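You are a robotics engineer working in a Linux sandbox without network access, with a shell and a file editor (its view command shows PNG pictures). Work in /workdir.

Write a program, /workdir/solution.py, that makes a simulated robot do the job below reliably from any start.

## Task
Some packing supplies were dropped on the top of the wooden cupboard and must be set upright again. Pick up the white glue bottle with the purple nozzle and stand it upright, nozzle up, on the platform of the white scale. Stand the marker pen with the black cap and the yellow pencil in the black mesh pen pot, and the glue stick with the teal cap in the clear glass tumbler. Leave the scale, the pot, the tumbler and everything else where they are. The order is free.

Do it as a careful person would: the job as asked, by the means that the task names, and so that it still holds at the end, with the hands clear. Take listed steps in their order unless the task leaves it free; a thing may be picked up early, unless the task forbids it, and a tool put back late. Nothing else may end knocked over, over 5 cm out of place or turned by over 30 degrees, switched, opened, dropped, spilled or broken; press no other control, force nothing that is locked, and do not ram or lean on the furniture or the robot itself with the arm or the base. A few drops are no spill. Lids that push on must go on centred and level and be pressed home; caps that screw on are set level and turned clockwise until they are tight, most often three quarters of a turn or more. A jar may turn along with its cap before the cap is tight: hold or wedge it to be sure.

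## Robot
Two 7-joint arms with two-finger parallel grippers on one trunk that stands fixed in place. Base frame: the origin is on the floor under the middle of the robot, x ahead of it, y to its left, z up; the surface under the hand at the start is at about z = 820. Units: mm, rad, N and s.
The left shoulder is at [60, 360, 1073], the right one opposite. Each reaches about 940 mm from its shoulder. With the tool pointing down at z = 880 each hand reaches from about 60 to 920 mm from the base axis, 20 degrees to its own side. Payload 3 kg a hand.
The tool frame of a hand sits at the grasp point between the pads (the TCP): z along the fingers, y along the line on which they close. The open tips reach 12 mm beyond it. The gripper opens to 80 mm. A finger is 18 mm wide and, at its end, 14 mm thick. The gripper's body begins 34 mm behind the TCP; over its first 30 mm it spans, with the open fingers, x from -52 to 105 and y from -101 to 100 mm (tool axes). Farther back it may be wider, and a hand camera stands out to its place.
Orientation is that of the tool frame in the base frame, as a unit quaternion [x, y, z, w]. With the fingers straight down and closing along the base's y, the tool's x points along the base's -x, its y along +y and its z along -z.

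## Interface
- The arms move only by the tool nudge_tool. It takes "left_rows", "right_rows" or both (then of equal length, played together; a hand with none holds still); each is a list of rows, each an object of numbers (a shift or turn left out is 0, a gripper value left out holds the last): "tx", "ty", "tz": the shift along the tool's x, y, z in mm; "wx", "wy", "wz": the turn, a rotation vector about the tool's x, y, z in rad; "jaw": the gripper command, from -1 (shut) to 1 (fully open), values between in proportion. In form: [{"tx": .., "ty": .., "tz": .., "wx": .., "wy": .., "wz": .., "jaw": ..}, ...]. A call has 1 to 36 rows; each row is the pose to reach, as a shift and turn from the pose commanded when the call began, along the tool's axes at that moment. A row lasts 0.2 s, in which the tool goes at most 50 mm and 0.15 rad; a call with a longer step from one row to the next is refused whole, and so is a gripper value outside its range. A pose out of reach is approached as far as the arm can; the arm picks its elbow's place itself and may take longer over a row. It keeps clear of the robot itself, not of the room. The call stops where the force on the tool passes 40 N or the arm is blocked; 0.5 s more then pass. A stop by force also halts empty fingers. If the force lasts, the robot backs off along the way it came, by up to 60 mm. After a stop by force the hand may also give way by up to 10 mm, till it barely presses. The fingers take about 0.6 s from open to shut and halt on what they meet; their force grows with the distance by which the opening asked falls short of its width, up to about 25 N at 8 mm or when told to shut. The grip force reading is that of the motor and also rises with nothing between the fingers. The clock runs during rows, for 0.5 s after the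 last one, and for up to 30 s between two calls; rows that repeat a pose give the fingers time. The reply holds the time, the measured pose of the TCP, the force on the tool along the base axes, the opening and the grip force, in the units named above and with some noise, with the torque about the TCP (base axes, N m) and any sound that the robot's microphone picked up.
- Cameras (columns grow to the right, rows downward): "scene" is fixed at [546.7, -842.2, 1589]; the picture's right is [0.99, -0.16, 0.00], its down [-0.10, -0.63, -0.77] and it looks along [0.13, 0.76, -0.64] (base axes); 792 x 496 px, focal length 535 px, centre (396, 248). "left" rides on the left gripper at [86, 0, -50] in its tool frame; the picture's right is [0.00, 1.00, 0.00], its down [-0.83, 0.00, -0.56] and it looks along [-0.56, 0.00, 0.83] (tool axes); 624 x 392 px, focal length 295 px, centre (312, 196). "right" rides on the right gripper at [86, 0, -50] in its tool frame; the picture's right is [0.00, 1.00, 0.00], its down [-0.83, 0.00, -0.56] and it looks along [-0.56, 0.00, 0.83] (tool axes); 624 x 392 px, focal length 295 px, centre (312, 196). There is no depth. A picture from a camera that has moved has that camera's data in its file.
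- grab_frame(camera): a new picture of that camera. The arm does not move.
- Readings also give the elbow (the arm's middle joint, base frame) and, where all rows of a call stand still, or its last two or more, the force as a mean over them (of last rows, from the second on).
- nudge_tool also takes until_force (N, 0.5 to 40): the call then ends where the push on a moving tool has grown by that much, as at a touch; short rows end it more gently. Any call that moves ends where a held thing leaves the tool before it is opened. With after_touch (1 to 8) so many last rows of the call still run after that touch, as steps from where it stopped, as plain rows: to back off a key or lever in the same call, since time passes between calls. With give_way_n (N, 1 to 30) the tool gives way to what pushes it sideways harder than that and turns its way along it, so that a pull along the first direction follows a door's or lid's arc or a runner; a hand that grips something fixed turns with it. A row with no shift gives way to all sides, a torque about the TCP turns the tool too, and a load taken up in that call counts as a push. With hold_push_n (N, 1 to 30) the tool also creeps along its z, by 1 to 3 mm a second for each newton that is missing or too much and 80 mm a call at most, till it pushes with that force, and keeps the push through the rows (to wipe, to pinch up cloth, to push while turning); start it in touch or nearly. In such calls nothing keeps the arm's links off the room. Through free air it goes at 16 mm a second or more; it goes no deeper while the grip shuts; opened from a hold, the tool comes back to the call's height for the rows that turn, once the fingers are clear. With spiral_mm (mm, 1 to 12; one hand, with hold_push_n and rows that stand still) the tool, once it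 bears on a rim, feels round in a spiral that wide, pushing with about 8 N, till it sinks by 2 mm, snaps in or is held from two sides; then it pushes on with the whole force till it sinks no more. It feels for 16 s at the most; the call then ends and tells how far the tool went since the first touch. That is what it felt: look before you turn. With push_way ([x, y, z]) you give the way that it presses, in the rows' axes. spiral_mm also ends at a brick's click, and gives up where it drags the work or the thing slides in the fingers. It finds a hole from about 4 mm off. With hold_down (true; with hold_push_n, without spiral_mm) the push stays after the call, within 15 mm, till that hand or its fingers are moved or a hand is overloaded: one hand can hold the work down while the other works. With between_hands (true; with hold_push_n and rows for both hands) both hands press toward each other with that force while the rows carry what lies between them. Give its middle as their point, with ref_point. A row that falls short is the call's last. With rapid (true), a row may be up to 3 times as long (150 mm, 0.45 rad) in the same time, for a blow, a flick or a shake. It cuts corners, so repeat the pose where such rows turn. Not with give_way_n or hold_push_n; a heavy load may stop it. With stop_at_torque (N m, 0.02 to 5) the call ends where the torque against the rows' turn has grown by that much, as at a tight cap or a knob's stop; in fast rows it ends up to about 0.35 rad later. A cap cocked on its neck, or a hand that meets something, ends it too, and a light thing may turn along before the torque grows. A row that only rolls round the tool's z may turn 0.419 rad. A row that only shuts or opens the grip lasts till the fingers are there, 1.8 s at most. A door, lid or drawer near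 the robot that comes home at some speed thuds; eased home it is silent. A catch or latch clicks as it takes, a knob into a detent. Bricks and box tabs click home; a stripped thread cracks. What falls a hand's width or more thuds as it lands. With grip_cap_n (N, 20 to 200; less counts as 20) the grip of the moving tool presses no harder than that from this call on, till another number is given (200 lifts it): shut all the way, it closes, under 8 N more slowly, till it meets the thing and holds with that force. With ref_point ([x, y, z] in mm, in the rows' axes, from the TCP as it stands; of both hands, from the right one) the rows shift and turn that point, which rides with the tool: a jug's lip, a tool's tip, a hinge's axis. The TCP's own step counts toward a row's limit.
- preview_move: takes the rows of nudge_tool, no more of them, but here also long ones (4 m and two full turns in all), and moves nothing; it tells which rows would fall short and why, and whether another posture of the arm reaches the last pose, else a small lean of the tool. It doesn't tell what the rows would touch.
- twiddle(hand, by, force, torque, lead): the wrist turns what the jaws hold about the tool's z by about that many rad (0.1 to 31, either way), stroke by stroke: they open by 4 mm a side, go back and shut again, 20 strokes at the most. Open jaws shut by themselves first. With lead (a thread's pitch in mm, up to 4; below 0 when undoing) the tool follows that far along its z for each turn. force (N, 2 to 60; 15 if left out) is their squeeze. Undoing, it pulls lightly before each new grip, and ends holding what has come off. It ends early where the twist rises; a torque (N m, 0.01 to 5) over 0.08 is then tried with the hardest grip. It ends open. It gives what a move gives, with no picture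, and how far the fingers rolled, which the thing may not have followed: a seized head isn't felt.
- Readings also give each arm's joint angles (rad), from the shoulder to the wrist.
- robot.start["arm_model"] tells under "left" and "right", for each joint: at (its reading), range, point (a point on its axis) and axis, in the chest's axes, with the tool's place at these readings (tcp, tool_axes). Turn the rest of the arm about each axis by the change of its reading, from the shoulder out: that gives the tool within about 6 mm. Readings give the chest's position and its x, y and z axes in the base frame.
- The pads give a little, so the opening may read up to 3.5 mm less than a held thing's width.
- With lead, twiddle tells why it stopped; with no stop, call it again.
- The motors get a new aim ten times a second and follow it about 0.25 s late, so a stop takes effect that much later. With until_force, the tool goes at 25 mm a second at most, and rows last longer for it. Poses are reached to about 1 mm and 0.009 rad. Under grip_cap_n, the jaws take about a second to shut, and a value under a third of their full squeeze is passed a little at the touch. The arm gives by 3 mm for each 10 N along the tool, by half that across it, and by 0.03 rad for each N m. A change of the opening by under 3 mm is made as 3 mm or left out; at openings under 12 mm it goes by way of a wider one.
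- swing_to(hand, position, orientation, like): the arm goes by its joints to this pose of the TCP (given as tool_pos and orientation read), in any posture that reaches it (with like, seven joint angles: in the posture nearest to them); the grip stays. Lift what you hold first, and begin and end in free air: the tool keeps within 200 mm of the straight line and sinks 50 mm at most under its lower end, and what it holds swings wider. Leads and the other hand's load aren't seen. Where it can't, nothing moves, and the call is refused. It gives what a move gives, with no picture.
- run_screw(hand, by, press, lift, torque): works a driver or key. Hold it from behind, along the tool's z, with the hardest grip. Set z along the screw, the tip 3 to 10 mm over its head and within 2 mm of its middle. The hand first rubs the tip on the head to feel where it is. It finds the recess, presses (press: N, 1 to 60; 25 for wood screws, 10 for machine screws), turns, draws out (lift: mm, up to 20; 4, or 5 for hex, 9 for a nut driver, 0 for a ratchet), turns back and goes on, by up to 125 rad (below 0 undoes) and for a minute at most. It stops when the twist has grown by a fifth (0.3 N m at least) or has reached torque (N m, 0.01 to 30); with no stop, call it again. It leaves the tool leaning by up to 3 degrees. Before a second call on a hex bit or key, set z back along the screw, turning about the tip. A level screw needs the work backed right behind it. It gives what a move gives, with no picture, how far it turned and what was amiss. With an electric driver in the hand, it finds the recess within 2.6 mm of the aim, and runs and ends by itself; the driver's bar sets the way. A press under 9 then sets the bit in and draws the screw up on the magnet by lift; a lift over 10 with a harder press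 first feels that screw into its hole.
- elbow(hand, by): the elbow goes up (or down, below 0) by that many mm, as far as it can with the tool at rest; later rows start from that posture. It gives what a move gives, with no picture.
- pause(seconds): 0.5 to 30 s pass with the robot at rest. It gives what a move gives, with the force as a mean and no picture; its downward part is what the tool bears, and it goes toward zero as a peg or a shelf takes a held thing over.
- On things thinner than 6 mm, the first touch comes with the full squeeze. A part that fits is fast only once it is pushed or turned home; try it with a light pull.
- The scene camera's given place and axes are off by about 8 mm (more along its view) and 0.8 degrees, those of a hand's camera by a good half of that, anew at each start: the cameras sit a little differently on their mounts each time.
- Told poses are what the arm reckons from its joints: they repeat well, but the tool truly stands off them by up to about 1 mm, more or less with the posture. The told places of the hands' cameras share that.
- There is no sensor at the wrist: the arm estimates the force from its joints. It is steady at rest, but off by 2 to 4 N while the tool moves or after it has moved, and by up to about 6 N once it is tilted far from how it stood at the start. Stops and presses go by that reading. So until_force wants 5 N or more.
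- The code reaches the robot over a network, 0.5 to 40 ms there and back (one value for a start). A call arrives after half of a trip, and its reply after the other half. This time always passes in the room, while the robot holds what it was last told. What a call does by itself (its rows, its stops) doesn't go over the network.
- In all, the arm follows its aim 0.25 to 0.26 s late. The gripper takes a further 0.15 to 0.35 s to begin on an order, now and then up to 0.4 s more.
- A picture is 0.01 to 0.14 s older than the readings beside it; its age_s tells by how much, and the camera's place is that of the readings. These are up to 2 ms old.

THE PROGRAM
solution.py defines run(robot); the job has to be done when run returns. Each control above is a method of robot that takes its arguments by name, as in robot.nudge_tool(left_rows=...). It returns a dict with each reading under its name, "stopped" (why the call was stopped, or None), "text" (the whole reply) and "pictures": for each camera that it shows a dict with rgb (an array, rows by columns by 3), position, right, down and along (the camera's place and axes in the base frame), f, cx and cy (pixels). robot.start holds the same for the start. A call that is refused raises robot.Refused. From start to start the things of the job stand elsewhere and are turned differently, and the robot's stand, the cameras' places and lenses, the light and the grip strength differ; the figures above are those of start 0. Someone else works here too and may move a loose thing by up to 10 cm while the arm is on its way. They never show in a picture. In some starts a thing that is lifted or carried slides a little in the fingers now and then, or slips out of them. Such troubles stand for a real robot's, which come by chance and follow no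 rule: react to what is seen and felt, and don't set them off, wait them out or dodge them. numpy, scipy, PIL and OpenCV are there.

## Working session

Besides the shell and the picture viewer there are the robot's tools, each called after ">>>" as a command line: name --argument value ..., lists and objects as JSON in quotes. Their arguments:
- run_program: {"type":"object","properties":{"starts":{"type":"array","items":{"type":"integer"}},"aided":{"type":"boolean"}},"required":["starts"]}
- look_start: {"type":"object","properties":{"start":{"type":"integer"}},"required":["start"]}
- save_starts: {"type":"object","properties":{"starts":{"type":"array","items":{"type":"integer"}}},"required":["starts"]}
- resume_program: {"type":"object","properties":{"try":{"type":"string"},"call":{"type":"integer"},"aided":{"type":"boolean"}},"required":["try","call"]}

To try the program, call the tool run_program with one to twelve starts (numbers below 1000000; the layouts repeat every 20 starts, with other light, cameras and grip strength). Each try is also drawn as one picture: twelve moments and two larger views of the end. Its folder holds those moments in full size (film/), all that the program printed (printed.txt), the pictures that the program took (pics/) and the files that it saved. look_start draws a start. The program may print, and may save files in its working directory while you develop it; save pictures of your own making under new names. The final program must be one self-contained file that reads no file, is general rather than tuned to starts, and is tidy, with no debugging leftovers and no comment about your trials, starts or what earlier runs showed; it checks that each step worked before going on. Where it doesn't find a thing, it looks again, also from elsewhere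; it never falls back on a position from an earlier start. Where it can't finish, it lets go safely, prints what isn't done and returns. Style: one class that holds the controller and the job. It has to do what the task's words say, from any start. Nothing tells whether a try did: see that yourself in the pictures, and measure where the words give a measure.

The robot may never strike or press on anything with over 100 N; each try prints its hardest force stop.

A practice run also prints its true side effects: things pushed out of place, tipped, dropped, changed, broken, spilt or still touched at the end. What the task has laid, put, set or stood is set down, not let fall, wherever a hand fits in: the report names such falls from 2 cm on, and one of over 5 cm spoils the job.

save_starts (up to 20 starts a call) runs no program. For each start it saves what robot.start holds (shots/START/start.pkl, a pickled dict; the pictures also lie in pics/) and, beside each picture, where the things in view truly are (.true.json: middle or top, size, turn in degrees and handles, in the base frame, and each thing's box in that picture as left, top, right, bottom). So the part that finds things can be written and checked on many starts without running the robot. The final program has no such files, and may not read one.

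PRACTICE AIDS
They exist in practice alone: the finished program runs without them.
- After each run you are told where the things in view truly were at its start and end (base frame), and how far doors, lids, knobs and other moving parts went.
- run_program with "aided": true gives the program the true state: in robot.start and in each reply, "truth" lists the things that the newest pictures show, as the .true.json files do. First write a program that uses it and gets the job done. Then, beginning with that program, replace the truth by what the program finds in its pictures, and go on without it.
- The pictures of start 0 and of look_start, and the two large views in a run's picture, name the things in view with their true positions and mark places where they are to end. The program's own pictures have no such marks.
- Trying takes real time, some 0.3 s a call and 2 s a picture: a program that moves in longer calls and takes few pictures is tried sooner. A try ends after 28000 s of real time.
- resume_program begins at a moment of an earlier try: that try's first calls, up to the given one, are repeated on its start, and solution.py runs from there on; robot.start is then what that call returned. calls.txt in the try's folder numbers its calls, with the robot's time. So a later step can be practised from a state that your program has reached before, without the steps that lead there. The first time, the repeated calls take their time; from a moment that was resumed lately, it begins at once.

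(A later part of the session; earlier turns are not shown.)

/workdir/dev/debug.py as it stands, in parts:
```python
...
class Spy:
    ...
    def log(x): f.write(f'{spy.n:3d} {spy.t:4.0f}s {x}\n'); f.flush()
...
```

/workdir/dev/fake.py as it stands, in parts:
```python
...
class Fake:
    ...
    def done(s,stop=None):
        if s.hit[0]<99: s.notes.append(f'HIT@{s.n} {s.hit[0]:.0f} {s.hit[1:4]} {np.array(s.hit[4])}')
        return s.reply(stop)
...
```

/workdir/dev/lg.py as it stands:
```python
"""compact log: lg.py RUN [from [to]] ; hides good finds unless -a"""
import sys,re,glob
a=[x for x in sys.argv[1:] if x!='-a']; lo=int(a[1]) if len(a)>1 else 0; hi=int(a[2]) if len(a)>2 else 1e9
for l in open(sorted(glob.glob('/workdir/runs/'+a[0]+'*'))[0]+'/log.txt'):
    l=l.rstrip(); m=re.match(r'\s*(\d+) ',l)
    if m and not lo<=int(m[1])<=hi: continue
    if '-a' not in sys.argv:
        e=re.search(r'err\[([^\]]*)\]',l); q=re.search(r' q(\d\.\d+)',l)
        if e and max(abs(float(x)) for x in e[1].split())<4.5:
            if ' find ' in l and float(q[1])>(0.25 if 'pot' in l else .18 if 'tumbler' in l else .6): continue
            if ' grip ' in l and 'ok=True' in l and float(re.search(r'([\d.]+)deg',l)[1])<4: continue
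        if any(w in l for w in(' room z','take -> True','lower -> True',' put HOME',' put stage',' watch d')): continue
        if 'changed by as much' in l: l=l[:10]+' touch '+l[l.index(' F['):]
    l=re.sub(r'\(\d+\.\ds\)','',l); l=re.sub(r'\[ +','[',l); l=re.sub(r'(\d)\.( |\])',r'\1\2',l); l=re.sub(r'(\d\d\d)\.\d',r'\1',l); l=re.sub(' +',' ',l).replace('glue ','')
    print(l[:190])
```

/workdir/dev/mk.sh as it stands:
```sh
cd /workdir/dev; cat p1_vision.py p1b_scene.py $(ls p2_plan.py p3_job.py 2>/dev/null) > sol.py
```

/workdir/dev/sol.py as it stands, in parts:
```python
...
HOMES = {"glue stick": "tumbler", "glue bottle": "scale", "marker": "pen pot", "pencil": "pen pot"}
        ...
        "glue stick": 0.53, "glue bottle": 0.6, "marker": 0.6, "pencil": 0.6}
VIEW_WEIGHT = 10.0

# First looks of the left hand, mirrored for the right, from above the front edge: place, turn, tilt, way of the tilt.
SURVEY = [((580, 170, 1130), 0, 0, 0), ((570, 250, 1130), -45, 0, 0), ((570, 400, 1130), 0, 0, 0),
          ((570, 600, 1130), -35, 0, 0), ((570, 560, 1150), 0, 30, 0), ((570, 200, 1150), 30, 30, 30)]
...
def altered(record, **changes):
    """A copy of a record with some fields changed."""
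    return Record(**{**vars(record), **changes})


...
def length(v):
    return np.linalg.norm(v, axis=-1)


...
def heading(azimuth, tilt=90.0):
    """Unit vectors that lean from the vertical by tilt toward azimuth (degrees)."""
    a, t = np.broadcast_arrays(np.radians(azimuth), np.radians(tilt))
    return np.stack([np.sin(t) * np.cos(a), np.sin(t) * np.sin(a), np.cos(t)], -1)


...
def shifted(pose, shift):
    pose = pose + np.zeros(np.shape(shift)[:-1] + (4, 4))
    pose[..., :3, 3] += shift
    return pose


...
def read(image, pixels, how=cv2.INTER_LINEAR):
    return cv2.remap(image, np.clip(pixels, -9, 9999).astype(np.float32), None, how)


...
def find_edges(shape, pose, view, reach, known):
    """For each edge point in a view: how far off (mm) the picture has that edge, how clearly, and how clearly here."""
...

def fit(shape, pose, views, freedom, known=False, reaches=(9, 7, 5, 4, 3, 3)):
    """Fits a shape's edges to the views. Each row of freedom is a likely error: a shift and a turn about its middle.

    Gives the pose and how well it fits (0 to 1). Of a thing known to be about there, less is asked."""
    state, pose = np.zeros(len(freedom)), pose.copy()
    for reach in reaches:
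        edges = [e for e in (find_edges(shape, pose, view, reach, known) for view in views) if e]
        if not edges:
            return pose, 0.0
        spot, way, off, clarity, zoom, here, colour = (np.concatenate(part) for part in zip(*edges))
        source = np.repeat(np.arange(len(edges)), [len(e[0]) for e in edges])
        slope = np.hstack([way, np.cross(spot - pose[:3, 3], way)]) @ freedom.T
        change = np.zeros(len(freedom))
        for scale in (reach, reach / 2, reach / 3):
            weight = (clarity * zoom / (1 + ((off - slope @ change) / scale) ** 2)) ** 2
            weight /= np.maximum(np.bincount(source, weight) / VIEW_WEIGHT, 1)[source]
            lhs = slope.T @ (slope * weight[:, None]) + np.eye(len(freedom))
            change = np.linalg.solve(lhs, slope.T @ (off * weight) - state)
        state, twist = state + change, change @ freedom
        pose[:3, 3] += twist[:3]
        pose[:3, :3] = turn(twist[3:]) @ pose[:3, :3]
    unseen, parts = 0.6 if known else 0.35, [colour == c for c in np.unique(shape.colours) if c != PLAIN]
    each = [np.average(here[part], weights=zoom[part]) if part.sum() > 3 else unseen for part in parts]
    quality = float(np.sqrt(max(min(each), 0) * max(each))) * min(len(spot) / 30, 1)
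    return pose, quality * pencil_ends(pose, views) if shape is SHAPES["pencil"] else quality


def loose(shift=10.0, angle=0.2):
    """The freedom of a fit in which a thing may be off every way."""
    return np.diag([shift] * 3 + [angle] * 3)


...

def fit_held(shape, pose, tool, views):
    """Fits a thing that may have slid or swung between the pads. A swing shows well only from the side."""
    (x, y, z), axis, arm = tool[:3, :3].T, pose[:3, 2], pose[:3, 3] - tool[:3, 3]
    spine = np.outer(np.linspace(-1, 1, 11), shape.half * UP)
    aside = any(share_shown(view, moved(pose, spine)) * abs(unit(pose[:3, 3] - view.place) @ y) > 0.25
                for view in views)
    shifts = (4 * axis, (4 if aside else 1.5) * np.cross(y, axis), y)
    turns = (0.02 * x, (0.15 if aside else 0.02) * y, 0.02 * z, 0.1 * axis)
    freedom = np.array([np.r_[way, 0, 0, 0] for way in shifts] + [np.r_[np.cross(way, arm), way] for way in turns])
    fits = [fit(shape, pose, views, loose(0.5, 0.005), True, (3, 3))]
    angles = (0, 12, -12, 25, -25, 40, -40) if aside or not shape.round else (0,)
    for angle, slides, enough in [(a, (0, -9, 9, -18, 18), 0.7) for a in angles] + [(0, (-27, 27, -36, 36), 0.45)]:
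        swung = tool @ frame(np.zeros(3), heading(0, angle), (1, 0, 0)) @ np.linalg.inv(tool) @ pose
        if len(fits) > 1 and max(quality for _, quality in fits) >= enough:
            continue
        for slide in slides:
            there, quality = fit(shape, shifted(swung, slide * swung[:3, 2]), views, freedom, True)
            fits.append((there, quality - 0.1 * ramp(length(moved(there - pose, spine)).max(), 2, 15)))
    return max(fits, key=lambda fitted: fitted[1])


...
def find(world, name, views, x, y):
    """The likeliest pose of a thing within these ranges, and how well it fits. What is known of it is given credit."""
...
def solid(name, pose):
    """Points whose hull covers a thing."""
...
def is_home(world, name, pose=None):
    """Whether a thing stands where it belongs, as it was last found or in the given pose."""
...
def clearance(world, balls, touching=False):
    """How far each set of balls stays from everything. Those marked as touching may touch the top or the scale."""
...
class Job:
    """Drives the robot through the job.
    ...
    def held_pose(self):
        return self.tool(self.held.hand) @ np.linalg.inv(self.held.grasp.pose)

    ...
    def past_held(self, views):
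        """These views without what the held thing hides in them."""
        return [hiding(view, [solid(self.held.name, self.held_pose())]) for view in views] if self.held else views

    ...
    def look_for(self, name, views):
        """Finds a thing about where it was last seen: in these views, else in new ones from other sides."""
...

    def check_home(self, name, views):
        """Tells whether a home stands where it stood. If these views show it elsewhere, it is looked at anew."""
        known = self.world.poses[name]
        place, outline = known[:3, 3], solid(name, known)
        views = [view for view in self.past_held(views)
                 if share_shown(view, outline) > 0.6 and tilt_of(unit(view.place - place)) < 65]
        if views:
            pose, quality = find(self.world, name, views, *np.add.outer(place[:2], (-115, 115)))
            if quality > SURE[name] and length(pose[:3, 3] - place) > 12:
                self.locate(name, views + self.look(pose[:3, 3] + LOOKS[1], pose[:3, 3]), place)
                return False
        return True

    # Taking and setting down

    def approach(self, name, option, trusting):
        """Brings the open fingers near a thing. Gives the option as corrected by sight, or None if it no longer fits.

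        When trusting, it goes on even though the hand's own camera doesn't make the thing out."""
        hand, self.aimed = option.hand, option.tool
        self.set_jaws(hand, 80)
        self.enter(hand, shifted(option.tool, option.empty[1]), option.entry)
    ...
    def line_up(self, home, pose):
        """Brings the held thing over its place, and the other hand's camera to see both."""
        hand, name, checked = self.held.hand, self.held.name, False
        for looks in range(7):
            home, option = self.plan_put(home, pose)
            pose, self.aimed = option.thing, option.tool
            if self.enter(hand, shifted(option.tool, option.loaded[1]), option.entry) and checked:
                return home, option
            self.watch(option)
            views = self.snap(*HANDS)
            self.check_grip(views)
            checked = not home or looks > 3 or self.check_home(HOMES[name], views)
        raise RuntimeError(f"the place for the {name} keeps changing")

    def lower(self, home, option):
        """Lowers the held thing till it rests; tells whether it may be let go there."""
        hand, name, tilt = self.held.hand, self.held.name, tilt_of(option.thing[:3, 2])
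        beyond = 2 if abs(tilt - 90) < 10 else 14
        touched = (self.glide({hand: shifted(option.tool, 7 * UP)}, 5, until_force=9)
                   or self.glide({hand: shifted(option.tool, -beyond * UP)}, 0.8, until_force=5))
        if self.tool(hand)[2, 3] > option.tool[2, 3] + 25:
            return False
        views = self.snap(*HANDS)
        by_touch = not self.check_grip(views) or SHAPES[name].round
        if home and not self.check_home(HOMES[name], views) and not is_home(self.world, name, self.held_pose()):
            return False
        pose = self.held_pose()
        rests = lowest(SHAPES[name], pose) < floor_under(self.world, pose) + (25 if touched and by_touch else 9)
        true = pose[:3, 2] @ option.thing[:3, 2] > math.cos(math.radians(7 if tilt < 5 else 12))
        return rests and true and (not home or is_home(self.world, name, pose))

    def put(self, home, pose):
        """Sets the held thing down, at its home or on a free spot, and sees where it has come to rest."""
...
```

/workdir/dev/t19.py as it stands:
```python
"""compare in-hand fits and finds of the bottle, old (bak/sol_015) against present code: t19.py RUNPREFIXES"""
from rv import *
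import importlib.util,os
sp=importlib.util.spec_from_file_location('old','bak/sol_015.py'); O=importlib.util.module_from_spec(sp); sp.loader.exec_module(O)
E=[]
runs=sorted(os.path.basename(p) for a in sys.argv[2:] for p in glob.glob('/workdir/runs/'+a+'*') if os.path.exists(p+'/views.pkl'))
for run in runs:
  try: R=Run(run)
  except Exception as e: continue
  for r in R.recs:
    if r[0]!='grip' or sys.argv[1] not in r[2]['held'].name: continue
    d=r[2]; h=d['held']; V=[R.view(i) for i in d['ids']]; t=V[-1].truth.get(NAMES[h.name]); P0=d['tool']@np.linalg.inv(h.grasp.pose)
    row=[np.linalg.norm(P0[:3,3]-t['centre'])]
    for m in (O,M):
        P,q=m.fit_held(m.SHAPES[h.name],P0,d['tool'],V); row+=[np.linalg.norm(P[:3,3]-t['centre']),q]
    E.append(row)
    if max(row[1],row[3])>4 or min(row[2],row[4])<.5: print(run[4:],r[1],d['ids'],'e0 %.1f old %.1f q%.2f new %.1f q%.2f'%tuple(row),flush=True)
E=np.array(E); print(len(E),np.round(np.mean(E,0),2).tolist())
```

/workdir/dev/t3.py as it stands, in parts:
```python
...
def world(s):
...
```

```bash
cd /workdir/dev; cat ed.py; python - <<'EOF'
import re
p='p3_job.py'; s=open(p).read()
a=s.index('    def check_home(self, name, views):'); b=s.index('    # Taking and setting down')
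s=s[:a]+'''    def check_home(self, name, views):
        """Tells whether these views have a home where it stood. If not, it is looked for; what it holds goes along."""
        place = self.world.poses[name][:3, 3]
        pose, _ = find(self.world, name, self.past_held(views), *np.add.outer(place[:2], (-115, 115)))
        if length(pose[:3, 3] - place) < 12:
            return True
        contents = [other for other in HOMES if HOMES[other] == name and is_home(self.world, other)]
        self.look_for(name, [])
        for other in contents:
            self.world.poses[other] = shifted(self.world.poses[other], self.world.poses[name][:3, 3] - place)
            self.last_seen[other] = self.world.poses[other][:3, 3]
        return False

'''+s[b:]
def sub(a,b):
    global s
    assert s.count(a)==1,a
    s=s.replace(a,b)
sub('''        hand, name, checked = self.held.hand, self.held.name, False
        for looks in range(7):''','''        hand, name, checked, sought = self.held.hand, self.held.name, False, False
        for _ in range(7):''')
sub('''            checked = not home or looks > 3 or self.check_home(HOMES[name], views)
''','''            checked = not home or sought or self.check_home(HOMES[name], views)
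            sought = sought or not checked
''')
sub('''        if home and not self.check_home(HOMES[name], views) and not is_home(self.world, name, self.held_pose()):
            return False
''','''        if home and HOMES[name] == "pen pot":  # Beside the pot a pen would topple.
            self.check_home(HOMES[name], views)
''')
open(p,'w').write(s)
p='p1_vision.py'; s=open(p).read()
sub('''def fit_held(shape, pose, tool, views):''','''def fit_evenly(shape, pose, views, freedom):
    """Fits a known thing and rates the fit so that no view is outvoted; one that shows nothing counts as unsure."""
    pose, quality = fit(shape, pose, views, freedom, True)
    edges = [e for e in (find_edges(shape, pose, view, 3, True) for view in views) if e]
    gains = [min(len(here) / 30, 1) * (np.average(here, weights=zoom) - 0.4) for *_, zoom, here, _ in edges]
    return pose, (quality + 0.4 + sum(gains) / len(views)) / 2


def fit_held(shape, pose, tool, views):''')
sub('''fits = [fit(shape, pose, views, loose(0.5, 0.005), True, (3, 3))]''','''fits = [fit_evenly(shape, pose, views, loose(0.5, 0.005), (3, 3))]''')
sub('''there, quality = fit(shape, shifted(swung, slide * swung[:3, 2]), views, freedom, True)''','''there, quality = fit_evenly(shape, shifted(swung, slide * swung[:3, 2]), views, freedom)''')
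sub('''def fit_evenly(shape, pose, views, freedom):''','''def fit_evenly(shape, pose, views, freedom, reaches=REACHES):''')
sub('''    pose, quality = fit(shape, pose, views, freedom, True)
''','''    pose, quality = fit(shape, pose, views, freedom, True, reaches)
''')
sub('''known=False, reaches=(9, 7, 5, 4, 3, 3)):''','''known=False, reaches=REACHES):''')
sub('''VIEW_WEIGHT = 10.0
''','''VIEW_WEIGHT = 10.0
# How far from a thing's outline its edges are sought, in each round of a fit.
REACHES = (9, 7, 5, 4, 3, 3)
''')
open(p,'w').write(s)
EOF
sh mk.sh; grep -n "share_shown" sol.py; awk 'length>120' sol.py; python -m pyflakes sol.py 2>&1 | head; sed -e 's/bak\/sol_015/bak\/sol_016/' t19.py > t19b.py; OMP_NUM_THREADS=1 timeout 500 python t19b.py e 017_start139 017_start131 017_start120 017_start134 017_start135
```

```text
def sub(f,a,b,n=1):
    s=open(f).read(); assert s.count(a)>=1,(f,a[:60]); assert n!=1 or s.count(a)==1,(f,a[:60],s.count(a)); open(f,'w').write(s.replace(a,b))
def between(f,a,b,new):
    s=open(f).read(); i=s.index(a); j=s.index(b,i+1) if b else len(s); open(f,'w').write(s[:i]+new+s[j:])
243:def share_shown(view, points):
590:    aside = any(share_shown(view, moved(pose, spine)) * abs(unit(pose[:3, 3] - view.place) @ y) > 0.25
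python3.13: No module named pyflakes
start120 209 [56, 57] e0 0.8 old 0.5 q0.50 new 0.5 q0.53
start120 215 [58, 59] e0 0.7 old 0.7 q0.47 new 0.7 q0.50
start120 242 [64, 65] e0 17.3 old 16.3 q0.57 new 3.8 q0.50
start120 278 [74, 75] e0 10.4 old 4.4 q0.60 new 4.4 q0.58
start120 330 [86, 87] e0 10.2 old 3.9 q0.51 new 3.9 q0.50
start120 360 [94, 95] e0 2.1 old 4.1 q0.59 new 4.1 q0.58
start120 393 [102, 103] e0 2.4 old 18.1 q0.51 new 18.1 q0.39
start120 399 [104, 105] e0 16.2 old 16.2 q0.30 new 16.2 q0.25
start131 98 [29, 30] e0 1.0 old 5.5 q0.55 new 2.0 q0.49
start131 154 [43, 44] e0 4.3 old 4.1 q0.66 new 4.1 q0.64
start131 160 [45, 46] e0 4.1 old 5.7 q0.70 new 5.7 q0.69
start134 117 [36, 37] e0 1.1 old 1.1 q0.45 new 1.1 q0.47
start134 171 [50, 51] e0 20.6 old 3.8 q0.61 new 4.1 q0.63
start134 204 [58, 59] e0 6.3 old 3.7 q0.63 new 5.8 q0.60
start134 210 [60, 61] e0 4.1 old 4.2 q0.60 new 4.2 q0.59
start134 322 [89, 90] e0 3.2 old 9.5 q0.71 new 4.4 q0.55
start135 88 [27, 28] e0 2.1 old 1.7 q0.45 new 2.0 q0.50
start135 94 [29, 30] e0 1.8 old 6.1 q0.50 new 4.3 q0.48
start135 227 [64, 65] e0 1.4 old 5.6 q0.54 new 5.6 q0.55
start135 233 [66, 67] e0 6.1 old 4.3 q0.59 new 4.3 q0.60
start135 259 [72, 73] e0 1.4 old 2.3 q0.37 new 2.3 q0.34
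start135 265 [74, 75] e0 1.4 old 4.7 q0.60 new 7.1 q0.51
start139 163 [48, 49] e0 16.5 old 8.7 q0.57 new 7.4 q0.57
start139 220 [64, 65] e0 1.3 old 13.2 q0.63 new 2.2 q0.65
start139 226 [66, 67] e0 11.2 old 12.1 q0.70 new 12.1 q0.60
start139 234 [68, 69] e0 12.0 old 11.5 q0.78 new 11.0 q0.66
start139 242 [70, 71] e0 10.6 old 10.2 q0.73 new 10.2 q0.62
79 [4.46, 3.52, 0.66, 3.11, 0.64]
```

```bash
cd /workdir/dev; cp sol.py bak/sol_018.py; cat stub.py; cat > stub_home.py <<'EOF'
import sys; sys.path.insert(0,'/workdir/dev')
import numpy as np, debug, sol as M
def body(J):
    rng=np.random.default_rng(int(abs(J.readings['right_tool_pos'][1])*10)); put=J.put; done=set()
    def put2(home,pose):
        name=J.held.name; h=M.HOMES[name]
        if home and name not in done:
            done.add(name); W=J.world; group=[h]+[o for o in M.HOMES if M.HOMES[o]==h and M.is_home(W,o)]
            rest=M.altered(W,poses={k:v for k,v in W.poses.items() if k not in group})
            for _ in range(200):
                s=M.heading(rng.uniform(0,360))*rng.uniform(20,100); pts=M.solid(h,M.shifted(W.poses[h],s+(0,0,6)))
                if M.clearance(rest,np.c_[pts,np.zeros(len(pts))][None],True)[0]>6 and pts[:,0].min()>W.x[0]+10: break
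            else: s=np.zeros(3)
            for k in group: W.poses[k]=M.shifted(W.poses[k],s); J.last_seen[k]=W.poses[k][:3,3]
            pose=M.shifted(pose,s); J.log(f'FAKE shift of {group} by {s}')
        return put(home,pose)
    J.put=put2; M.Job.run(J)
def run(robot): debug.run(robot,body)
EOF
cp stub_home.py ../solution.py
```

```text
import sys; sys.path.insert(0,'/workdir/dev')
from debug import run
```

>>> run_program --starts '[143,145,148,149,151,152,154,155]' --aided true

```text
start 143: the program ran to its end; ended at 881 s after 510 calls; force stops 0; side effects: none; picture: runs/018_start143/film.png
truly, at the start (base frame, mm): craft glue bottle middle [818.0, -259.0, 841.0], turned 2.0 degrees; kitchen scale pan top [814.0, 350.0, 838.0], turned -90.0 degrees; glue stick middle [902.0, 507.0, 868.0], turned -60.0 degrees; tumbler middle [960.0, -265.0, 866.0], turned -60.0 degrees; pencil middle [817.0, 90.0, 824.0], turned 0.0 degrees; pen pot middle [862.0, -153.0, 869.0], turned 86.0 degrees; marker pen middle [700.0, 511.0, 829.0], turned 27.0 degrees; kitchen scale tare button middle [710.0, 295.0, 839.0], slid to -0.0 (shut 0.0, open 2.0); ball of twine middle [819.0, -424.0, 855.0], turned 0.0 degrees; dispatch card middle [726.0, -40.0, 821.0], turned -85.0 degrees; lid middle [976.0, -410.0, 1030.0], turned 0.0 degrees; kitchen scale middle [796.0, 350.0, 829.0], turned -90.0 degrees
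truly, at the end (base frame, mm): craft glue bottle middle [812.0, 341.0, 925.0], turned -18.0 degrees; kitchen scale pan top [814.0, 350.0, 838.0], turned -90.0 degrees; glue stick middle [963.0, -264.0, 880.0], turned -26.0 degrees; tumbler middle [964.0, -265.0, 866.0], turned -39.0 degrees; pencil middle [863.0, -136.0, 895.0], turned -117.0 degrees; pen pot middle [862.0, -152.0, 869.0], turned 87.0 degrees; marker pen middle [878.0, -143.0, 890.0], turned 41.0 degrees; kitchen scale tare button middle [710.0, 295.0, 839.0], slid to -0.0 (shut 0.0, open 2.0)
truly, parts that move: kitchen scale tare button slides from 0 (shut) to 2 (open) mm: -0 at the start, -0 to -0 on the way, -0 at the end; desk fan vanes turns from 0 (shut) to 180 (open) degrees: 0 at the start, 0 to 0 on the way, 0 at the end; desk fan speed dial turns from 0 (shut) to 120 (open) degrees: 0 at the start, 0 to 0 on the way, 0 at the end; top packing cupboard drawer slides from 0 (shut) to 348 (open) mm: 0 at the start, 0 to 0 on the way, 0 at the end
Trouble with the glue stick: the glue stick does not come to rest.
Trouble with the marker: the marker slipped out of the fingers.
Trouble with the glue stick: the glue stick slipped out of the fingers.

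start 145: the program ran to its end; ended at 817 s after 439 calls; force stops 0; side effects: none; picture: runs/018_start145/film.png
truly, at the start (base frame, mm): craft glue bottle middle [770.0, -398.0, 841.0], turned -4.0 degrees; kitchen scale pan top [764.0, 200.0, 838.0], turned -90.0 degrees; glue stick middle [926.0, 257.0, 868.0], turned -37.0 degrees; tumbler middle [950.0, -390.0, 866.0], turned 65.0 degrees; pencil middle [767.0, -60.0, 824.0], turned 0.0 degrees; pen pot middle [836.0, -346.0, 869.0], turned -118.0 degrees; marker pen middle [641.0, 553.0, 829.0], turned -145.0 degrees; kitchen scale tare button middle [660.0, 145.0, 839.0], slid to -0.0 (shut 0.0, open 2.0); dispatch card middle [676.0, -190.0, 821.0], turned -85.0 degrees; kitchen scale middle [746.0, 200.0, 829.0], turned -90.0 degrees; dispatch card middle [666.0, -30.0, 821.0], turned -90.0 degrees; rubber stamp middle [826.0, 0.0, 859.0], turned -90.0 degrees
truly, at the end (base frame, mm): craft glue bottle middle [765.0, 190.0, 925.0], turned -40.0 degrees; kitchen scale pan top [764.0, 200.0, 838.0], turned -90.0 degrees; glue stick middle [977.0, -463.0, 868.0], turned -170.0 degrees; tumbler middle [950.0, -391.0, 866.0], turned 64.0 degrees; pencil middle [916.0, -272.0, 895.0], turned -131.0 degrees; pen pot middle [913.0, -289.0, 869.0], turned -117.0 degrees; marker pen middle [927.0, -278.0, 890.0], turned 42.0 degrees; desk fan vanes middle [851.0, 670.0, 1085.0], turned to 0.0 degrees (shut 0.0, open 180.0); ball of twine middle [769.0, -574.0, 855.0], turned 0.0 degrees
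truly, parts that move: kitchen scale tare button slides from 0 (shut) to 2 (open) mm: -0 at the start, -0 to -0 on the way, -0 at the end; desk fan vanes turns from 0 (shut) to 180 (open) degrees: 0 at the start, 0 to 0 on the way, 0 at the end; desk fan speed dial turns from 0 (shut) to 120 (open) degrees: 0 at the start, 0 to 0 on the way, 0 at the end; top packing cupboard drawer slides from 0 (shut) to 348 (open) mm: 0 at the start, 0 to 0 on the way, 0 at the end; left packing cupboard door turns from 0 (shut) to 108 (open) degrees: 0 at the start, 0 to 0 on the way, 0 at the end
Not done: the glue stick is not in its place at the tumbler.

start 148: the program ran to its end; ended at 672 s after 358 calls; force stops 0; side effects: none; picture: runs/018_start148/film.png
truly, at the start (base frame, mm): craft glue bottle middle [746.0, -308.0, 841.0], turned -25.0 degrees; kitchen scale pan top [714.0, 300.0, 838.0], turned -90.0 degrees; glue stick middle [773.0, 466.0, 868.0], turned -89.0 degrees; tumbler middle [678.0, -276.0, 866.0], turned -40.0 degrees; pencil middle [717.0, 40.0, 824.0], turned 0.0 degrees; pen pot middle [840.0, -228.0, 869.0], turned 123.0 degrees; marker pen middle [624.0, 460.0, 829.0], turned 7.0 degrees; kitchen scale tare button middle [610.0, 245.0, 839.0], slid to -0.0 (shut 0.0, open 2.0); kitchen scale middle [696.0, 300.0, 829.0], turned -90.0 degrees; dispatch card middle [626.0, -90.0, 821.0], turned -85.0 degrees; dispatch card middle [616.0, 70.0, 821.0], turned -90.0 degrees; lid middle [876.0, -460.0, 1030.0], turned 0.0 degrees; rubber stamp middle [776.0, 100.0, 859.0], turned -90.0 degrees; ink pad middle [826.0, -20.0, 828.0], turned -90.0 degrees
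truly, at the end (base frame, mm): craft glue bottle middle [715.0, 296.0, 925.0], turned -52.0 degrees; kitchen scale pan top [714.0, 300.0, 838.0], turned -90.0 degrees; glue stick middle [676.0, -273.0, 880.0], turned -177.0 degrees; tumbler middle [678.0, -276.0, 866.0], turned -40.0 degrees; pencil middle [844.0, -211.0, 895.0], turned -131.0 degrees; pen pot middle [840.0, -228.0, 869.0], turned 123.0 degrees; marker pen middle [854.0, -219.0, 890.0], turned 42.0 degrees; ball of twine middle [719.0, -474.0, 855.0], turned 0.0 degrees; lid middle [876.0, -460.0, 1030.0], turned 0.0 degrees; kitchen scale tare button middle [610.0, 245.0, 839.0], slid to -0.0 (shut 0.0, open 2.0); kitchen scale middle [696.0, 300.0, 829.0], turned -90.0 degrees; desk fan vanes middle [801.0, 770.0, 1085.0], turned to 0.0 degrees (shut 0.0, open 180.0)
truly, parts that move: kitchen scale tare button slides from 0 (shut) to 2 (open) mm: -0 at the start, -0 to -0 on the way, -0 at the end; desk fan vanes turns from 0 (shut) to 180 (open) degrees: 0 at the start, 0 to 0 on the way, 0 at the end; desk fan speed dial turns from 0 (shut) to 120 (open) degrees: 0 at the start, 0 to 0 on the way, 0 at the end; top packing cupboard drawer slides from 0 (shut) to 348 (open) mm: 0 at the start, 0 to 0 on the way, 0 at the end

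start 149: the program ran to its end; ended at 517 s after 286 calls; force stops 0; side effects: none; picture: runs/018_start149/film.png
truly, at the start (base frame, mm): craft glue bottle middle [768.0, -307.0, 841.0], turned 3.0 degrees; kitchen scale pan top [764.0, 300.0, 838.0], turned -90.0 degrees; glue stick middle [897.0, 593.0, 868.0], turned 71.0 degrees; tumbler middle [961.0, -271.0, 866.0], turned 74.0 degrees; pencil middle [767.0, 40.0, 824.0], turned 0.0 degrees; pen pot middle [765.0, -164.0, 869.0], turned 89.0 degrees; marker pen middle [805.0, 470.0, 829.0], turned -176.0 degrees; kitchen scale tare button middle [660.0, 245.0, 839.0], slid to -0.0 (shut 0.0, open 2.0); dispatch card middle [676.0, -90.0, 821.0], turned -85.0 degrees; kitchen scale middle [746.0, 300.0, 829.0], turned -90.0 degrees; dispatch card middle [666.0, 70.0, 821.0], turned -90.0 degrees
truly, at the end (base frame, mm): craft glue bottle middle [763.0, 299.0, 925.0], turned -160.0 degrees; kitchen scale pan top [764.0, 300.0, 838.0], turned -90.0 degrees; glue stick middle [963.0, -272.0, 880.0], turned -98.0 degrees; tumbler middle [961.0, -271.0, 866.0], turned 74.0 degrees; pencil middle [781.0, -170.0, 895.0], turned 135.0 degrees; pen pot middle [766.0, -164.0, 869.0], turned 89.0 degrees; marker pen middle [772.0, -179.0, 890.0], turned -60.0 degrees; ball of twine middle [769.0, -474.0, 855.0], turned 0.0 degrees; kitchen scale tare button middle [660.0, 245.0, 839.0], slid to -0.0 (shut 0.0, open 2.0)
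truly, parts that move: kitchen scale tare button slides from 0 (shut) to 2 (open) mm: -0 at the start, -0 to -0 on the way, -0 at the end; desk fan vanes turns from 0 (shut) to 180 (open) degrees: 0 at the start, 0 to 0 on the way, 0 at the end; desk fan speed dial turns from 0 (shut) to 120 (open) degrees: 0 at the start, 0 to 0 on the way, 0 at the end; top packing cupboard drawer slides from 0 (shut) to 348 (open) mm: 0 at the start, 0 to 0 on the way, 0 at the end; right packing cupboard door turns from 0 (shut) to 108 (open) degrees: 0 at the start, 0 to 0 on the way, 0 at the end

start 151: the program ran to its end; ended at 894 s after 534 calls; force stops 0; side effects: none; picture: runs/018_start151/film.png
truly, at the start (base frame, mm): craft glue bottle middle [720.0, -292.0, 895.0], turned 5.0 degrees; kitchen scale pan top [714.0, 350.0, 838.0], turned -90.0 degrees; glue stick middle [793.0, 493.0, 868.0], turned -103.0 degrees; tumbler middle [714.0, -218.0, 866.0], turned 130.0 degrees; pencil middle [717.0, 90.0, 824.0], turned 0.0 degrees; pen pot middle [838.0, -226.0, 869.0], turned -107.0 degrees; marker pen middle [549.0, 442.0, 829.0], turned -90.0 degrees; ball of twine middle [719.0, -424.0, 855.0], turned 0.0 degrees; kitchen scale tare button middle [610.0, 295.0, 839.0], slid to -0.0 (shut 0.0, open 2.0); water bottle middle [876.0, -410.0, 926.0], turned 0.0 degrees; dispatch card middle [626.0, -40.0, 821.0], turned -85.0 degrees; kitchen scale middle [696.0, 350.0, 829.0], turned -90.0 degrees; dispatch card middle [616.0, 120.0, 821.0], turned -90.0 degrees
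truly, at the end (base frame, mm): craft glue bottle middle [714.0, 350.0, 925.0], turned -9.0 degrees; kitchen scale pan top [714.0, 350.0, 838.0], turned -90.0 degrees; glue stick middle [712.0, -218.0, 880.0], turned -24.0 degrees; tumbler middle [714.0, -218.0, 866.0], turned 130.0 degrees; pencil middle [855.0, -232.0, 896.0], turned 127.0 degrees; pen pot middle [838.0, -226.0, 869.0], turned -106.0 degrees; marker pen middle [844.0, -241.0, 890.0], turned -55.0 degrees; kitchen scale tare button middle [610.0, 295.0, 839.0], slid to -0.0 (shut 0.0, open 2.0); ball of twine middle [719.0, -424.0, 855.0], turned 0.0 degrees; kitchen scale middle [696.0, 350.0, 829.0], turned -90.0 degrees; lid middle [876.0, -410.0, 1030.0], turned 0.0 degrees
truly, parts that move: kitchen scale tare button slides from 0 (shut) to 2 (open) mm: -0 at the start, -0 to -0 on the way, -0 at the end; desk fan vanes turns from 0 (shut) to 180 (open) degrees: 0 at the start, 0 to 0 on the way, 0 at the end; desk fan speed dial turns from 0 (shut) to 120 (open) degrees: 0 at the start, 0 to 0 on the way, 0 at the end; top packing cupboard drawer slides from 0 (shut) to 348 (open) mm: 0 at the start, 0 to 0 on the way, 0 at the end
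Trouble with the marker: the marker does not come to rest.
Trouble with the marker: the marker does not come to rest.

start 152: the program ran to its end; ended at 510 s after 287 calls; force stops 0; side effects: none; picture: runs/018_start152/film.png
truly, at the start (base frame, mm): craft glue bottle middle [734.0, -424.0, 906.0], turned -9.0 degrees; kitchen scale pan top [714.0, 250.0, 838.0], turned -90.0 degrees; glue stick middle [666.0, 460.0, 868.0], turned -99.0 degrees; tumbler middle [727.0, -361.0, 866.0], turned 134.0 degrees; pencil middle [717.0, -10.0, 824.0], turned 0.0 degrees; pen pot middle [865.0, -187.0, 869.0], turned 76.0 degrees; marker pen middle [562.0, 471.0, 829.0], turned -105.0 degrees; dispatch card middle [626.0, -140.0, 821.0], turned -85.0 degrees; kitchen scale tare button middle [610.0, 195.0, 839.0], slid to -0.0 (shut 0.0, open 2.0); kitchen scale middle [696.0, 250.0, 829.0], turned -90.0 degrees; dispatch card middle [616.0, 20.0, 821.0], turned -90.0 degrees
truly, at the end (base frame, mm): craft glue bottle middle [713.0, 250.0, 925.0], turned 10.0 degrees; kitchen scale pan top [714.0, 250.0, 838.0], turned -90.0 degrees; glue stick middle [728.0, -362.0, 880.0], turned -170.0 degrees; tumbler middle [727.0, -361.0, 866.0], turned 134.0 degrees; pencil middle [881.0, -178.0, 896.0], turned -118.0 degrees; pen pot middle [865.0, -187.0, 869.0], turned 76.0 degrees; marker pen middle [862.0, -192.0, 892.0], turned 97.0 degrees; ball of twine middle [719.0, -524.0, 855.0], turned 0.0 degrees; desk fan vanes middle [801.0, 720.0, 1085.0], turned to 0.0 degrees (shut 0.0, open 180.0); lid middle [876.0, -510.0, 1030.0], turned 0.0 degrees; kitchen scale tare button middle [610.0, 195.0, 839.0], slid to -0.0 (shut 0.0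, open 2.0)
truly, parts that move: kitchen scale tare button slides from 0 (shut) to 2 (open) mm: -0 at the start, -0 to -0 on the way, -0 at the end; desk fan vanes turns from 0 (shut) to 180 (open) degrees: 0 at the start, 0 to 0 on the way, 0 at the end; desk fan speed dial turns from 0 (shut) to 120 (open) degrees: 0 at the start, 0 to 0 on the way, 0 at the end

start 154: the program ran to its end; ended at 685 s after 367 calls; force stops 0; side effects: none; picture: runs/018_start154/film.png
truly, at the start (base frame, mm): craft glue bottle middle [718.0, -359.0, 841.0], turned 2.0 degrees; kitchen scale pan top [714.0, 250.0, 838.0], turned -90.0 degrees; glue stick middle [966.0, 374.0, 868.0], turned 57.0 degrees; tumbler middle [789.0, -321.0, 866.0], turned -15.0 degrees; pencil middle [717.0, -10.0, 824.0], turned 0.0 degrees; pen pot middle [820.0, -192.0, 869.0], turned 64.0 degrees; marker pen middle [620.0, 507.0, 829.0], turned 142.0 degrees; dispatch card middle [626.0, -140.0, 821.0], turned -85.0 degrees; kitchen scale tare button middle [610.0, 195.0, 839.0], slid to -0.0 (shut 0.0, open 2.0); kitchen scale middle [696.0, 250.0, 829.0], turned -90.0 degrees; dispatch card middle [616.0, 20.0, 821.0], turned -90.0 degrees; ink pad middle [826.0, -70.0, 828.0], turned -90.0 degrees; lid middle [876.0, -510.0, 1030.0], turned 0.0 degrees
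truly, at the end (base frame, mm): craft glue bottle middle [692.0, 251.0, 925.0], turned -28.0 degrees; kitchen scale pan top [714.0, 250.0, 838.0], turned -90.0 degrees; glue stick middle [789.0, -320.0, 880.0], turned -41.0 degrees; tumbler middle [789.0, -321.0, 866.0], turned -15.0 degrees; pencil middle [835.0, -185.0, 895.0], turned -133.0 degrees; pen pot middle [820.0, -192.0, 869.0], turned 64.0 degrees; marker pen middle [819.0, -184.0, 886.0], turned 49.0 degrees; ball of twine middle [719.0, -524.0, 855.0], turned 0.0 degrees; desk fan vanes middle [801.0, 720.0, 1085.0], turned to 0.0 degrees (shut 0.0, open 180.0); lid middle [876.0, -510.0, 1030.0], turned 0.0 degrees; kitchen scale tare button middle [610.0, 195.0, 839.0], slid to -0.0 (shut 0.0, open 2.0)
truly, parts that move: kitchen scale tare button slides from 0 (shut) to 2 (open) mm: -0 at the start, -0 to -0 on the way, -0 at the end; desk fan vanes turns from 0 (shut) to 180 (open) degrees: 0 at the start, 0 to 0 on the way, 0 at the end; desk fan speed dial turns from 0 (shut) to 120 (open) degrees: 0 at the start, 0 to 0 on the way, 0 at the end; top packing cupboard drawer slides from 0 (shut) to 348 (open) mm: 0 at the start, 0 to 0 on the way, 0 at the end; right packing cupboard door turns from 0 (shut) to 108 (open) degrees: 0 at the start, 0 to 0 on the way, 0 at the end; left packing cupboard door turns from 0 (shut) to 108 (open) degrees: 0 at the start, 0 to 0 on the way, 0 at the end
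Trouble with the marker: the marker slipped out of the fingers.

start 155: the program ran to its end; ended at 850 s after 435 calls; force stops 0; side effects: none; picture: runs/018_start155/film.png
truly, at the start (base frame, mm): craft glue bottle middle [718.0, -459.0, 841.0], turned 2.0 degrees; kitchen scale pan top [714.0, 150.0, 838.0], turned -90.0 degrees; glue stick middle [844.0, 225.0, 868.0], turned -97.0 degrees; tumbler middle [777.0, -417.0, 866.0], turned -79.0 degrees; pencil middle [717.0, -110.0, 824.0], turned 0.0 degrees; pen pot middle [939.0, -397.0, 869.0], turned -173.0 degrees; marker pen middle [608.0, 566.0, 829.0], turned -158.0 degrees; dispatch card middle [626.0, -240.0, 821.0], turned -85.0 degrees; dispatch card middle [616.0, -80.0, 821.0], turned -90.0 degrees; ink pad middle [826.0, -170.0, 828.0], turned -90.0 degrees; kitchen scale tare button middle [610.0, 95.0, 839.0], slid to -0.0 (shut 0.0, open 2.0); rubber stamp middle [776.0, -50.0, 859.0], turned -90.0 degrees; kitchen scale middle [696.0, 150.0, 829.0], turned -90.0 degrees; lid middle [876.0, -610.0, 1030.0], turned 0.0 degrees
truly, at the end (base frame, mm): craft glue bottle middle [680.0, 179.0, 925.0], turned -26.0 degrees; kitchen scale pan top [714.0, 150.0, 838.0], turned -90.0 degrees; glue stick middle [777.0, -416.0, 880.0], turned -93.0 degrees; tumbler middle [777.0, -417.0, 866.0], turned -79.0 degrees; pencil middle [948.0, -411.0, 895.0], turned 147.0 degrees; pen pot middle [939.0, -397.0, 869.0], turned -173.0 degrees; marker pen middle [946.0, -396.0, 885.0], turned -36.0 degrees; desk fan vanes middle [801.0, 620.0, 1085.0], turned to 0.0 degrees (shut 0.0, open 180.0); ball of twine middle [719.0, -624.0, 855.0], turned 0.0 degrees; lid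 middle [876.0, -610.0, 1030.0], turned 0.0 degrees; desk fan speed dial middle [773.0, 613.0, 867.0], turned to 0.0 degrees (shut 0.0, open 120.0); dispatch card middle [628.0, -237.0, 821.0], turned -85.0 degrees
truly, parts that move: kitchen scale tare button slides from 0 (shut) to 2 (open) mm: -0 at the start, -0 to -0 on the way, -0 at the end; desk fan vanes turns from 0 (shut) to 180 (open) degrees: 0 at the start, 0 to 0 on the way, 0 at the end; desk fan speed dial turns from 0 (shut) to 120 (open) degrees: 0 at the start, 0 to 0 on the way, 0 at the end; top packing cupboard drawer slides from 0 (shut) to 348 (open) mm: 0 at the start, 0 to 0 on the way, 0 at the end; left packing cupboard door turns from 0 (shut) to 108 (open) degrees: 0 at the start, 0 to 0 on the way, 0 at the end
Trouble with the marker: the marker slipped out of the fingers.
Trouble with the marker: the right hand did not get there: stopped in row 4 (right hand): the force on the tool changed by as much as was asked; the commanded pose now lies on the row's line, as far along as the tool got.
Trouble with the marker: the right hand did not get there: stopped in row 4 (right hand): the force on the tool changed by as much as was asked; the commanded pose now lies on the row's line, as far along as the tool got.
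Trouble with the marker: the right hand did not get there: stopped in row 5 (right hand): the force on the tool changed by as much as was asked; the commanded pose now lies on the row's line, as far along as the tool got.
Trouble with the pencil: the pencil slipped out of the fingers.
```

```bash
cd /workdir/dev; cp bak/sol_016.py ../solution.py; python lg.py 018_start145 70 160 -a | cut -c1-150; echo ...; python lg.py 018_start145 160 450 | cut -c1-150
```

```text
 73 133s find stick v[23, 24] q0.77 [755 79.4 869] t0 err[-0.9 0.4 1.5] tt0 
 73 133s PLAN stick c4: r s40 phi45 w24/50 g3.0 [t45 camv c4.2] @[755 79.4 869] -> HOME r s40 phi45 w24/33 g3.0 [t45 camv c16.9] @[948 -391 881 ] 
 78 142s find stick v[25] q0.88 [753 77.8 869] t0 err[-2.3 -1.2 1.5] tt0 
 82 149s find stick v[26] q0.93 [753 77.8 869] t0 err[-2.2 -1.2 1.5] tt0 
 86 154s INHAND [24.3 0.5 34.2] w23.6 g33.0 z1004
 86 160s take -> True w23.6 F[0.1, 0.7, -1.4]
 86 160s FAKE shift of ['tumbler'] by [30.9 -65.9 0 ]
 86 160s put stage r s40 phi45 w24/50 g3.0 [t45 camv c3.9] @[756 80 869] 
 88 166s watch d464 el31 side0.86 
 91 167s grip v[27, 28] ok=True q0.69 moved[1.3 0.7 -1.3] 1.7deg tilt1 err[-0.8 -0.7 -1.1] tt1 w23.6 
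 91 167s put stage r s41 phi43 w24/50 g0.0 [t43 camv c2.1] @[756 80 869] 
 94 175s stop[nudge_tool] hand): the force on the tool changed by as much as was asked; the commanded pose now lies on the row's line, as far along as
 97 176s grip v[29, 30] ok=True q0.79 moved[-0.2 -0 -0.5] 0.1deg tilt0 err[-1 -0.6 -1 ] tt2 w23.6 
 97 176s lower -> True dz-1.1
 98 176s TRUE stick moved [-2 -2 -1] to [755, 79.0, 868] tilt 0
102 182s find stick v[31, 32] q0.85 [753 77.8 869] t0 err[-1.6 -1.2 1.5] tt0 
102 182s PLAN stick c4: NONE 
120 211s PLAN stick c4: NONE 
137 237s PLAN stick c4: r s40 phi57 w24/50 g3.0 [t57 cam^ c4.2] @[753 77.8 869] -> HOME r s40 phi57 w24/38 g3.0 [t57 cam^ c24.7] @[979 -457 881 ] 
141 245s find stick v[43] q0.84 [753 78.2 869] t0 err[-1.8 -0.8 1.5] tt0 
145 252s find stick v[44] q0.92 [753 78.3 869] t0 err[-1.3 -0.7 1.5] tt0 
149 257s INHAND [-30.7 -0.9 28 ] w23.6 g32.6 z1004
149 263s take -> True w23.6 F[-0.8, -0.5, -1.1]
149 263s put HOME r s40 phi57 w24/38 g3.0 [t57 cam^ c20.6] @[979 -457 881 ] 
152 270s watch d465 el21 side0.47 
155 271s grip v[45, 46] ok=True q0.52 moved[0.2 -0.2 0.1] 0.1deg tilt0 err[-1.7 -0.3 0.8] tt1 w23.6 
155 271s find tumbler v[45, 46] q0.12 [986 -569 821 ] t0 err[36.9 -179] tt0 
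155 271s aim left failed [979 -457 821 ]
158 276s find tumbler v[47] q0.14 [949 -392 821 ] t0 err[-0.6 -2.1] tt0 
158 276s aim left failed [979 -457 821 ]
158 276s find tumbler v[47] q0.14 [949 -392 821 ] t0 err[-0.6 -2.1] tt0 
158 276s aim left failed [979 -457 821 ]
158 276s find tumbler v[47] q0.14 [949 -392 821 ] t0 err[-0.6 -2.1] tt0 
158 276s put HOME r s40 phi57 w24/33 g0.0 [t57 cam^ c18.6] @[979 -457 881 ] 
160 280s swing posture off 0.19
160 280s watch d464 el21 side0.47 
...
160 280s swing posture off 0.19
166 289s touch F[-0.7, -0.1, 4.1] z930
170 290s TRUE stick moved [-4 -5 -21] to [977, -463, 869] tilt 1
174 296s find stick v[52, 53] q0.71 [972 -461 881 ] t0 err[-4.2 1.2 13 ] tt0 
174 296s PLAN bottle c4: r s-30 phi77 w65/80 g3.2 [t16 camv c10.4] @[770 -399 842 ] -> HOME r s-30 phi77 w65/80 g3.2 [t77 cam^ c19.8] @[761 200 926] 
191 325s PLAN bottle c4: r s-30 phi77 w65/80 g3.2 [t16 camv c10.4] @[770 -399 842 ] -> HOME r s-30 phi77 w65/80 g3.2 [t77 cam^ c19.8] @[761 200 926] 
194 340s TRUE pen pot moved [77 56 0] to [913, -290, 869] tilt 0
204 358s INHAND [32 -0.1 -1.2] w63.1 g32.7 z976
204 364s FAKE shift of ['scale'] by [80.1 -31.6 0 ]
213 379s touch F[0.1, 0.5, 0.0] z847
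221 386s PLAN bottle c4: l s0 phi65 w66/80 g1.2 [t25 camv c7.0] @[716 -200 842 ] -> HOME l s0 phi65 w66/80 g1.2 [t65 cam^ c10.8] @[841 168 926] 
233 412s TRUE craft bottle moved [-2 -2 0] to [715, -201, 842] tilt 90
234 414s INHAND [0.2 -1.1 1.1] w62.7 g32.6 z977
240 429s find scale v[69, 70] q0.55 [746 190 821 ] t0 err[0.1 -9.1] tt0 
243 433s find scale v[71] q0.45 [746 193 821 ] t0 err[0.1 -6.6] tt0 
243 433s route right None 
243 433s route right None 
243 433s route right None 
243 433s route right None 
243 433s aim right failed [823 168 821 ]
243 433s find scale v[71] q0.45 [746 193 821 ] t0 err[0.1 -6.6] tt0 
246 457s find scale v[71, 72] q0.47 [746 193 821 ] t0 err[0.1 -6.6] tt0 
252 466s grip v[73, 74] ok=True q0.46 moved[0.5 1 -2.9] 0.5deg tilt1 err[-0.3 2.7 -4.5] tt1 w62.7 
255 475s touch F[0.4, 0.1, 0.5] z926
258 476s grip v[75, 76] ok=True q0.43 moved[0 -0 0.1] 0.0deg tilt0 err[0.4 2.7 -5 ] tt1 w62.7 
263 482s PLAN marker c4: l s32 phi90 w17/43 g0.1 [t0 cam^ c2.1] @[639 552 829] -> stage l s32 phi90 w17/43 g0.1 [t0 cam^ c17.0] @[716 20 829] 
277 513s INHAND [-33.1 -0.5 5.9] w19.0 g32.7 z964
277 519s route left 3 
287 539s touch F[-0.3, 0.7, -0.6] z836
291 540s TRUE marker pen moved [4 6 -2] to [720, 28.0, 828] tilt 54
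295 545s PLAN marker c4: r s46 phi65 w17/43 g0.9 [t25 cam^ c4.3] @[718 27.8 829] -> HOME r s46 phi65 w17/31 g0.9 [t57 camv c12.0] @[836 -345 892 ] 
308 570s INHAND [38 -1.4 27.5] w17.1 g33.0 z963
308 577s FAKE shift of ['pen pot'] by [-17.8 22.6 0 ]
327 610s touch F[0.3, 1.4, 3.2] z938
330 611s find pen pot v[94, 95] q0.11 [906 -287 821 ] t0 err[-6.1 2.6] tt0 
331 611s TRUE marker pen moved [11 9 -2] to [926, -278, 890] tilt 80
335 617s PLAN pencil c4: r s38 phi77 w8/34 g0.2 [t13 cam^ c2.7] @[766 -60.5 824] -> HOME r s38 phi77 w8/34 g0.2 [t69 camv c13.4] @[893 -283 909] 
347 644s touch F[0.4, 0.4, 2.8] z834
349 644s TRUE pencil moved [-1 0 1] to [767, -61.0, 825] tilt 20
350 646s INHAND [36.5 0 19.2] w5.3 g33.1 z959
350 652s FAKE shift of ['pen pot', 'marker'] by [70.5 -51.8 0 ]
356 661s find pen pot v[100, 101] q0.23 [913 -289 821 ] t0 err[0.7 -0.2] tt0 
356 661s aim left failed [982 -340 821 ]
369 684s touch F[0.2, 0.7, 3.4] z950
372 685s find pen pot v[105, 106] q0.22 [911 -288 821 ] t0 err[-1.8 1 ] tt0 
373 685s TRUE pencil moved [21 13 -14] to [916, -272, 895] tilt 57
377 690s REVIEW
398 723s PLAN stick c4: NONE 
398 723s PLAN stick c-3: NONE 
398 723s PLAN stick c-10: NONE 
398 723s PLAN stick c-17: NONE 
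398 723s REVIEW
418 768s PLAN stick c4: NONE 
418 768s PLAN stick c-3: NONE 
418 768s PLAN stick c-10: NONE 
418 768s PLAN stick c-17: NONE 
418 768s REVIEW
439 817s end real 1941s cpu 262 rss 286
```

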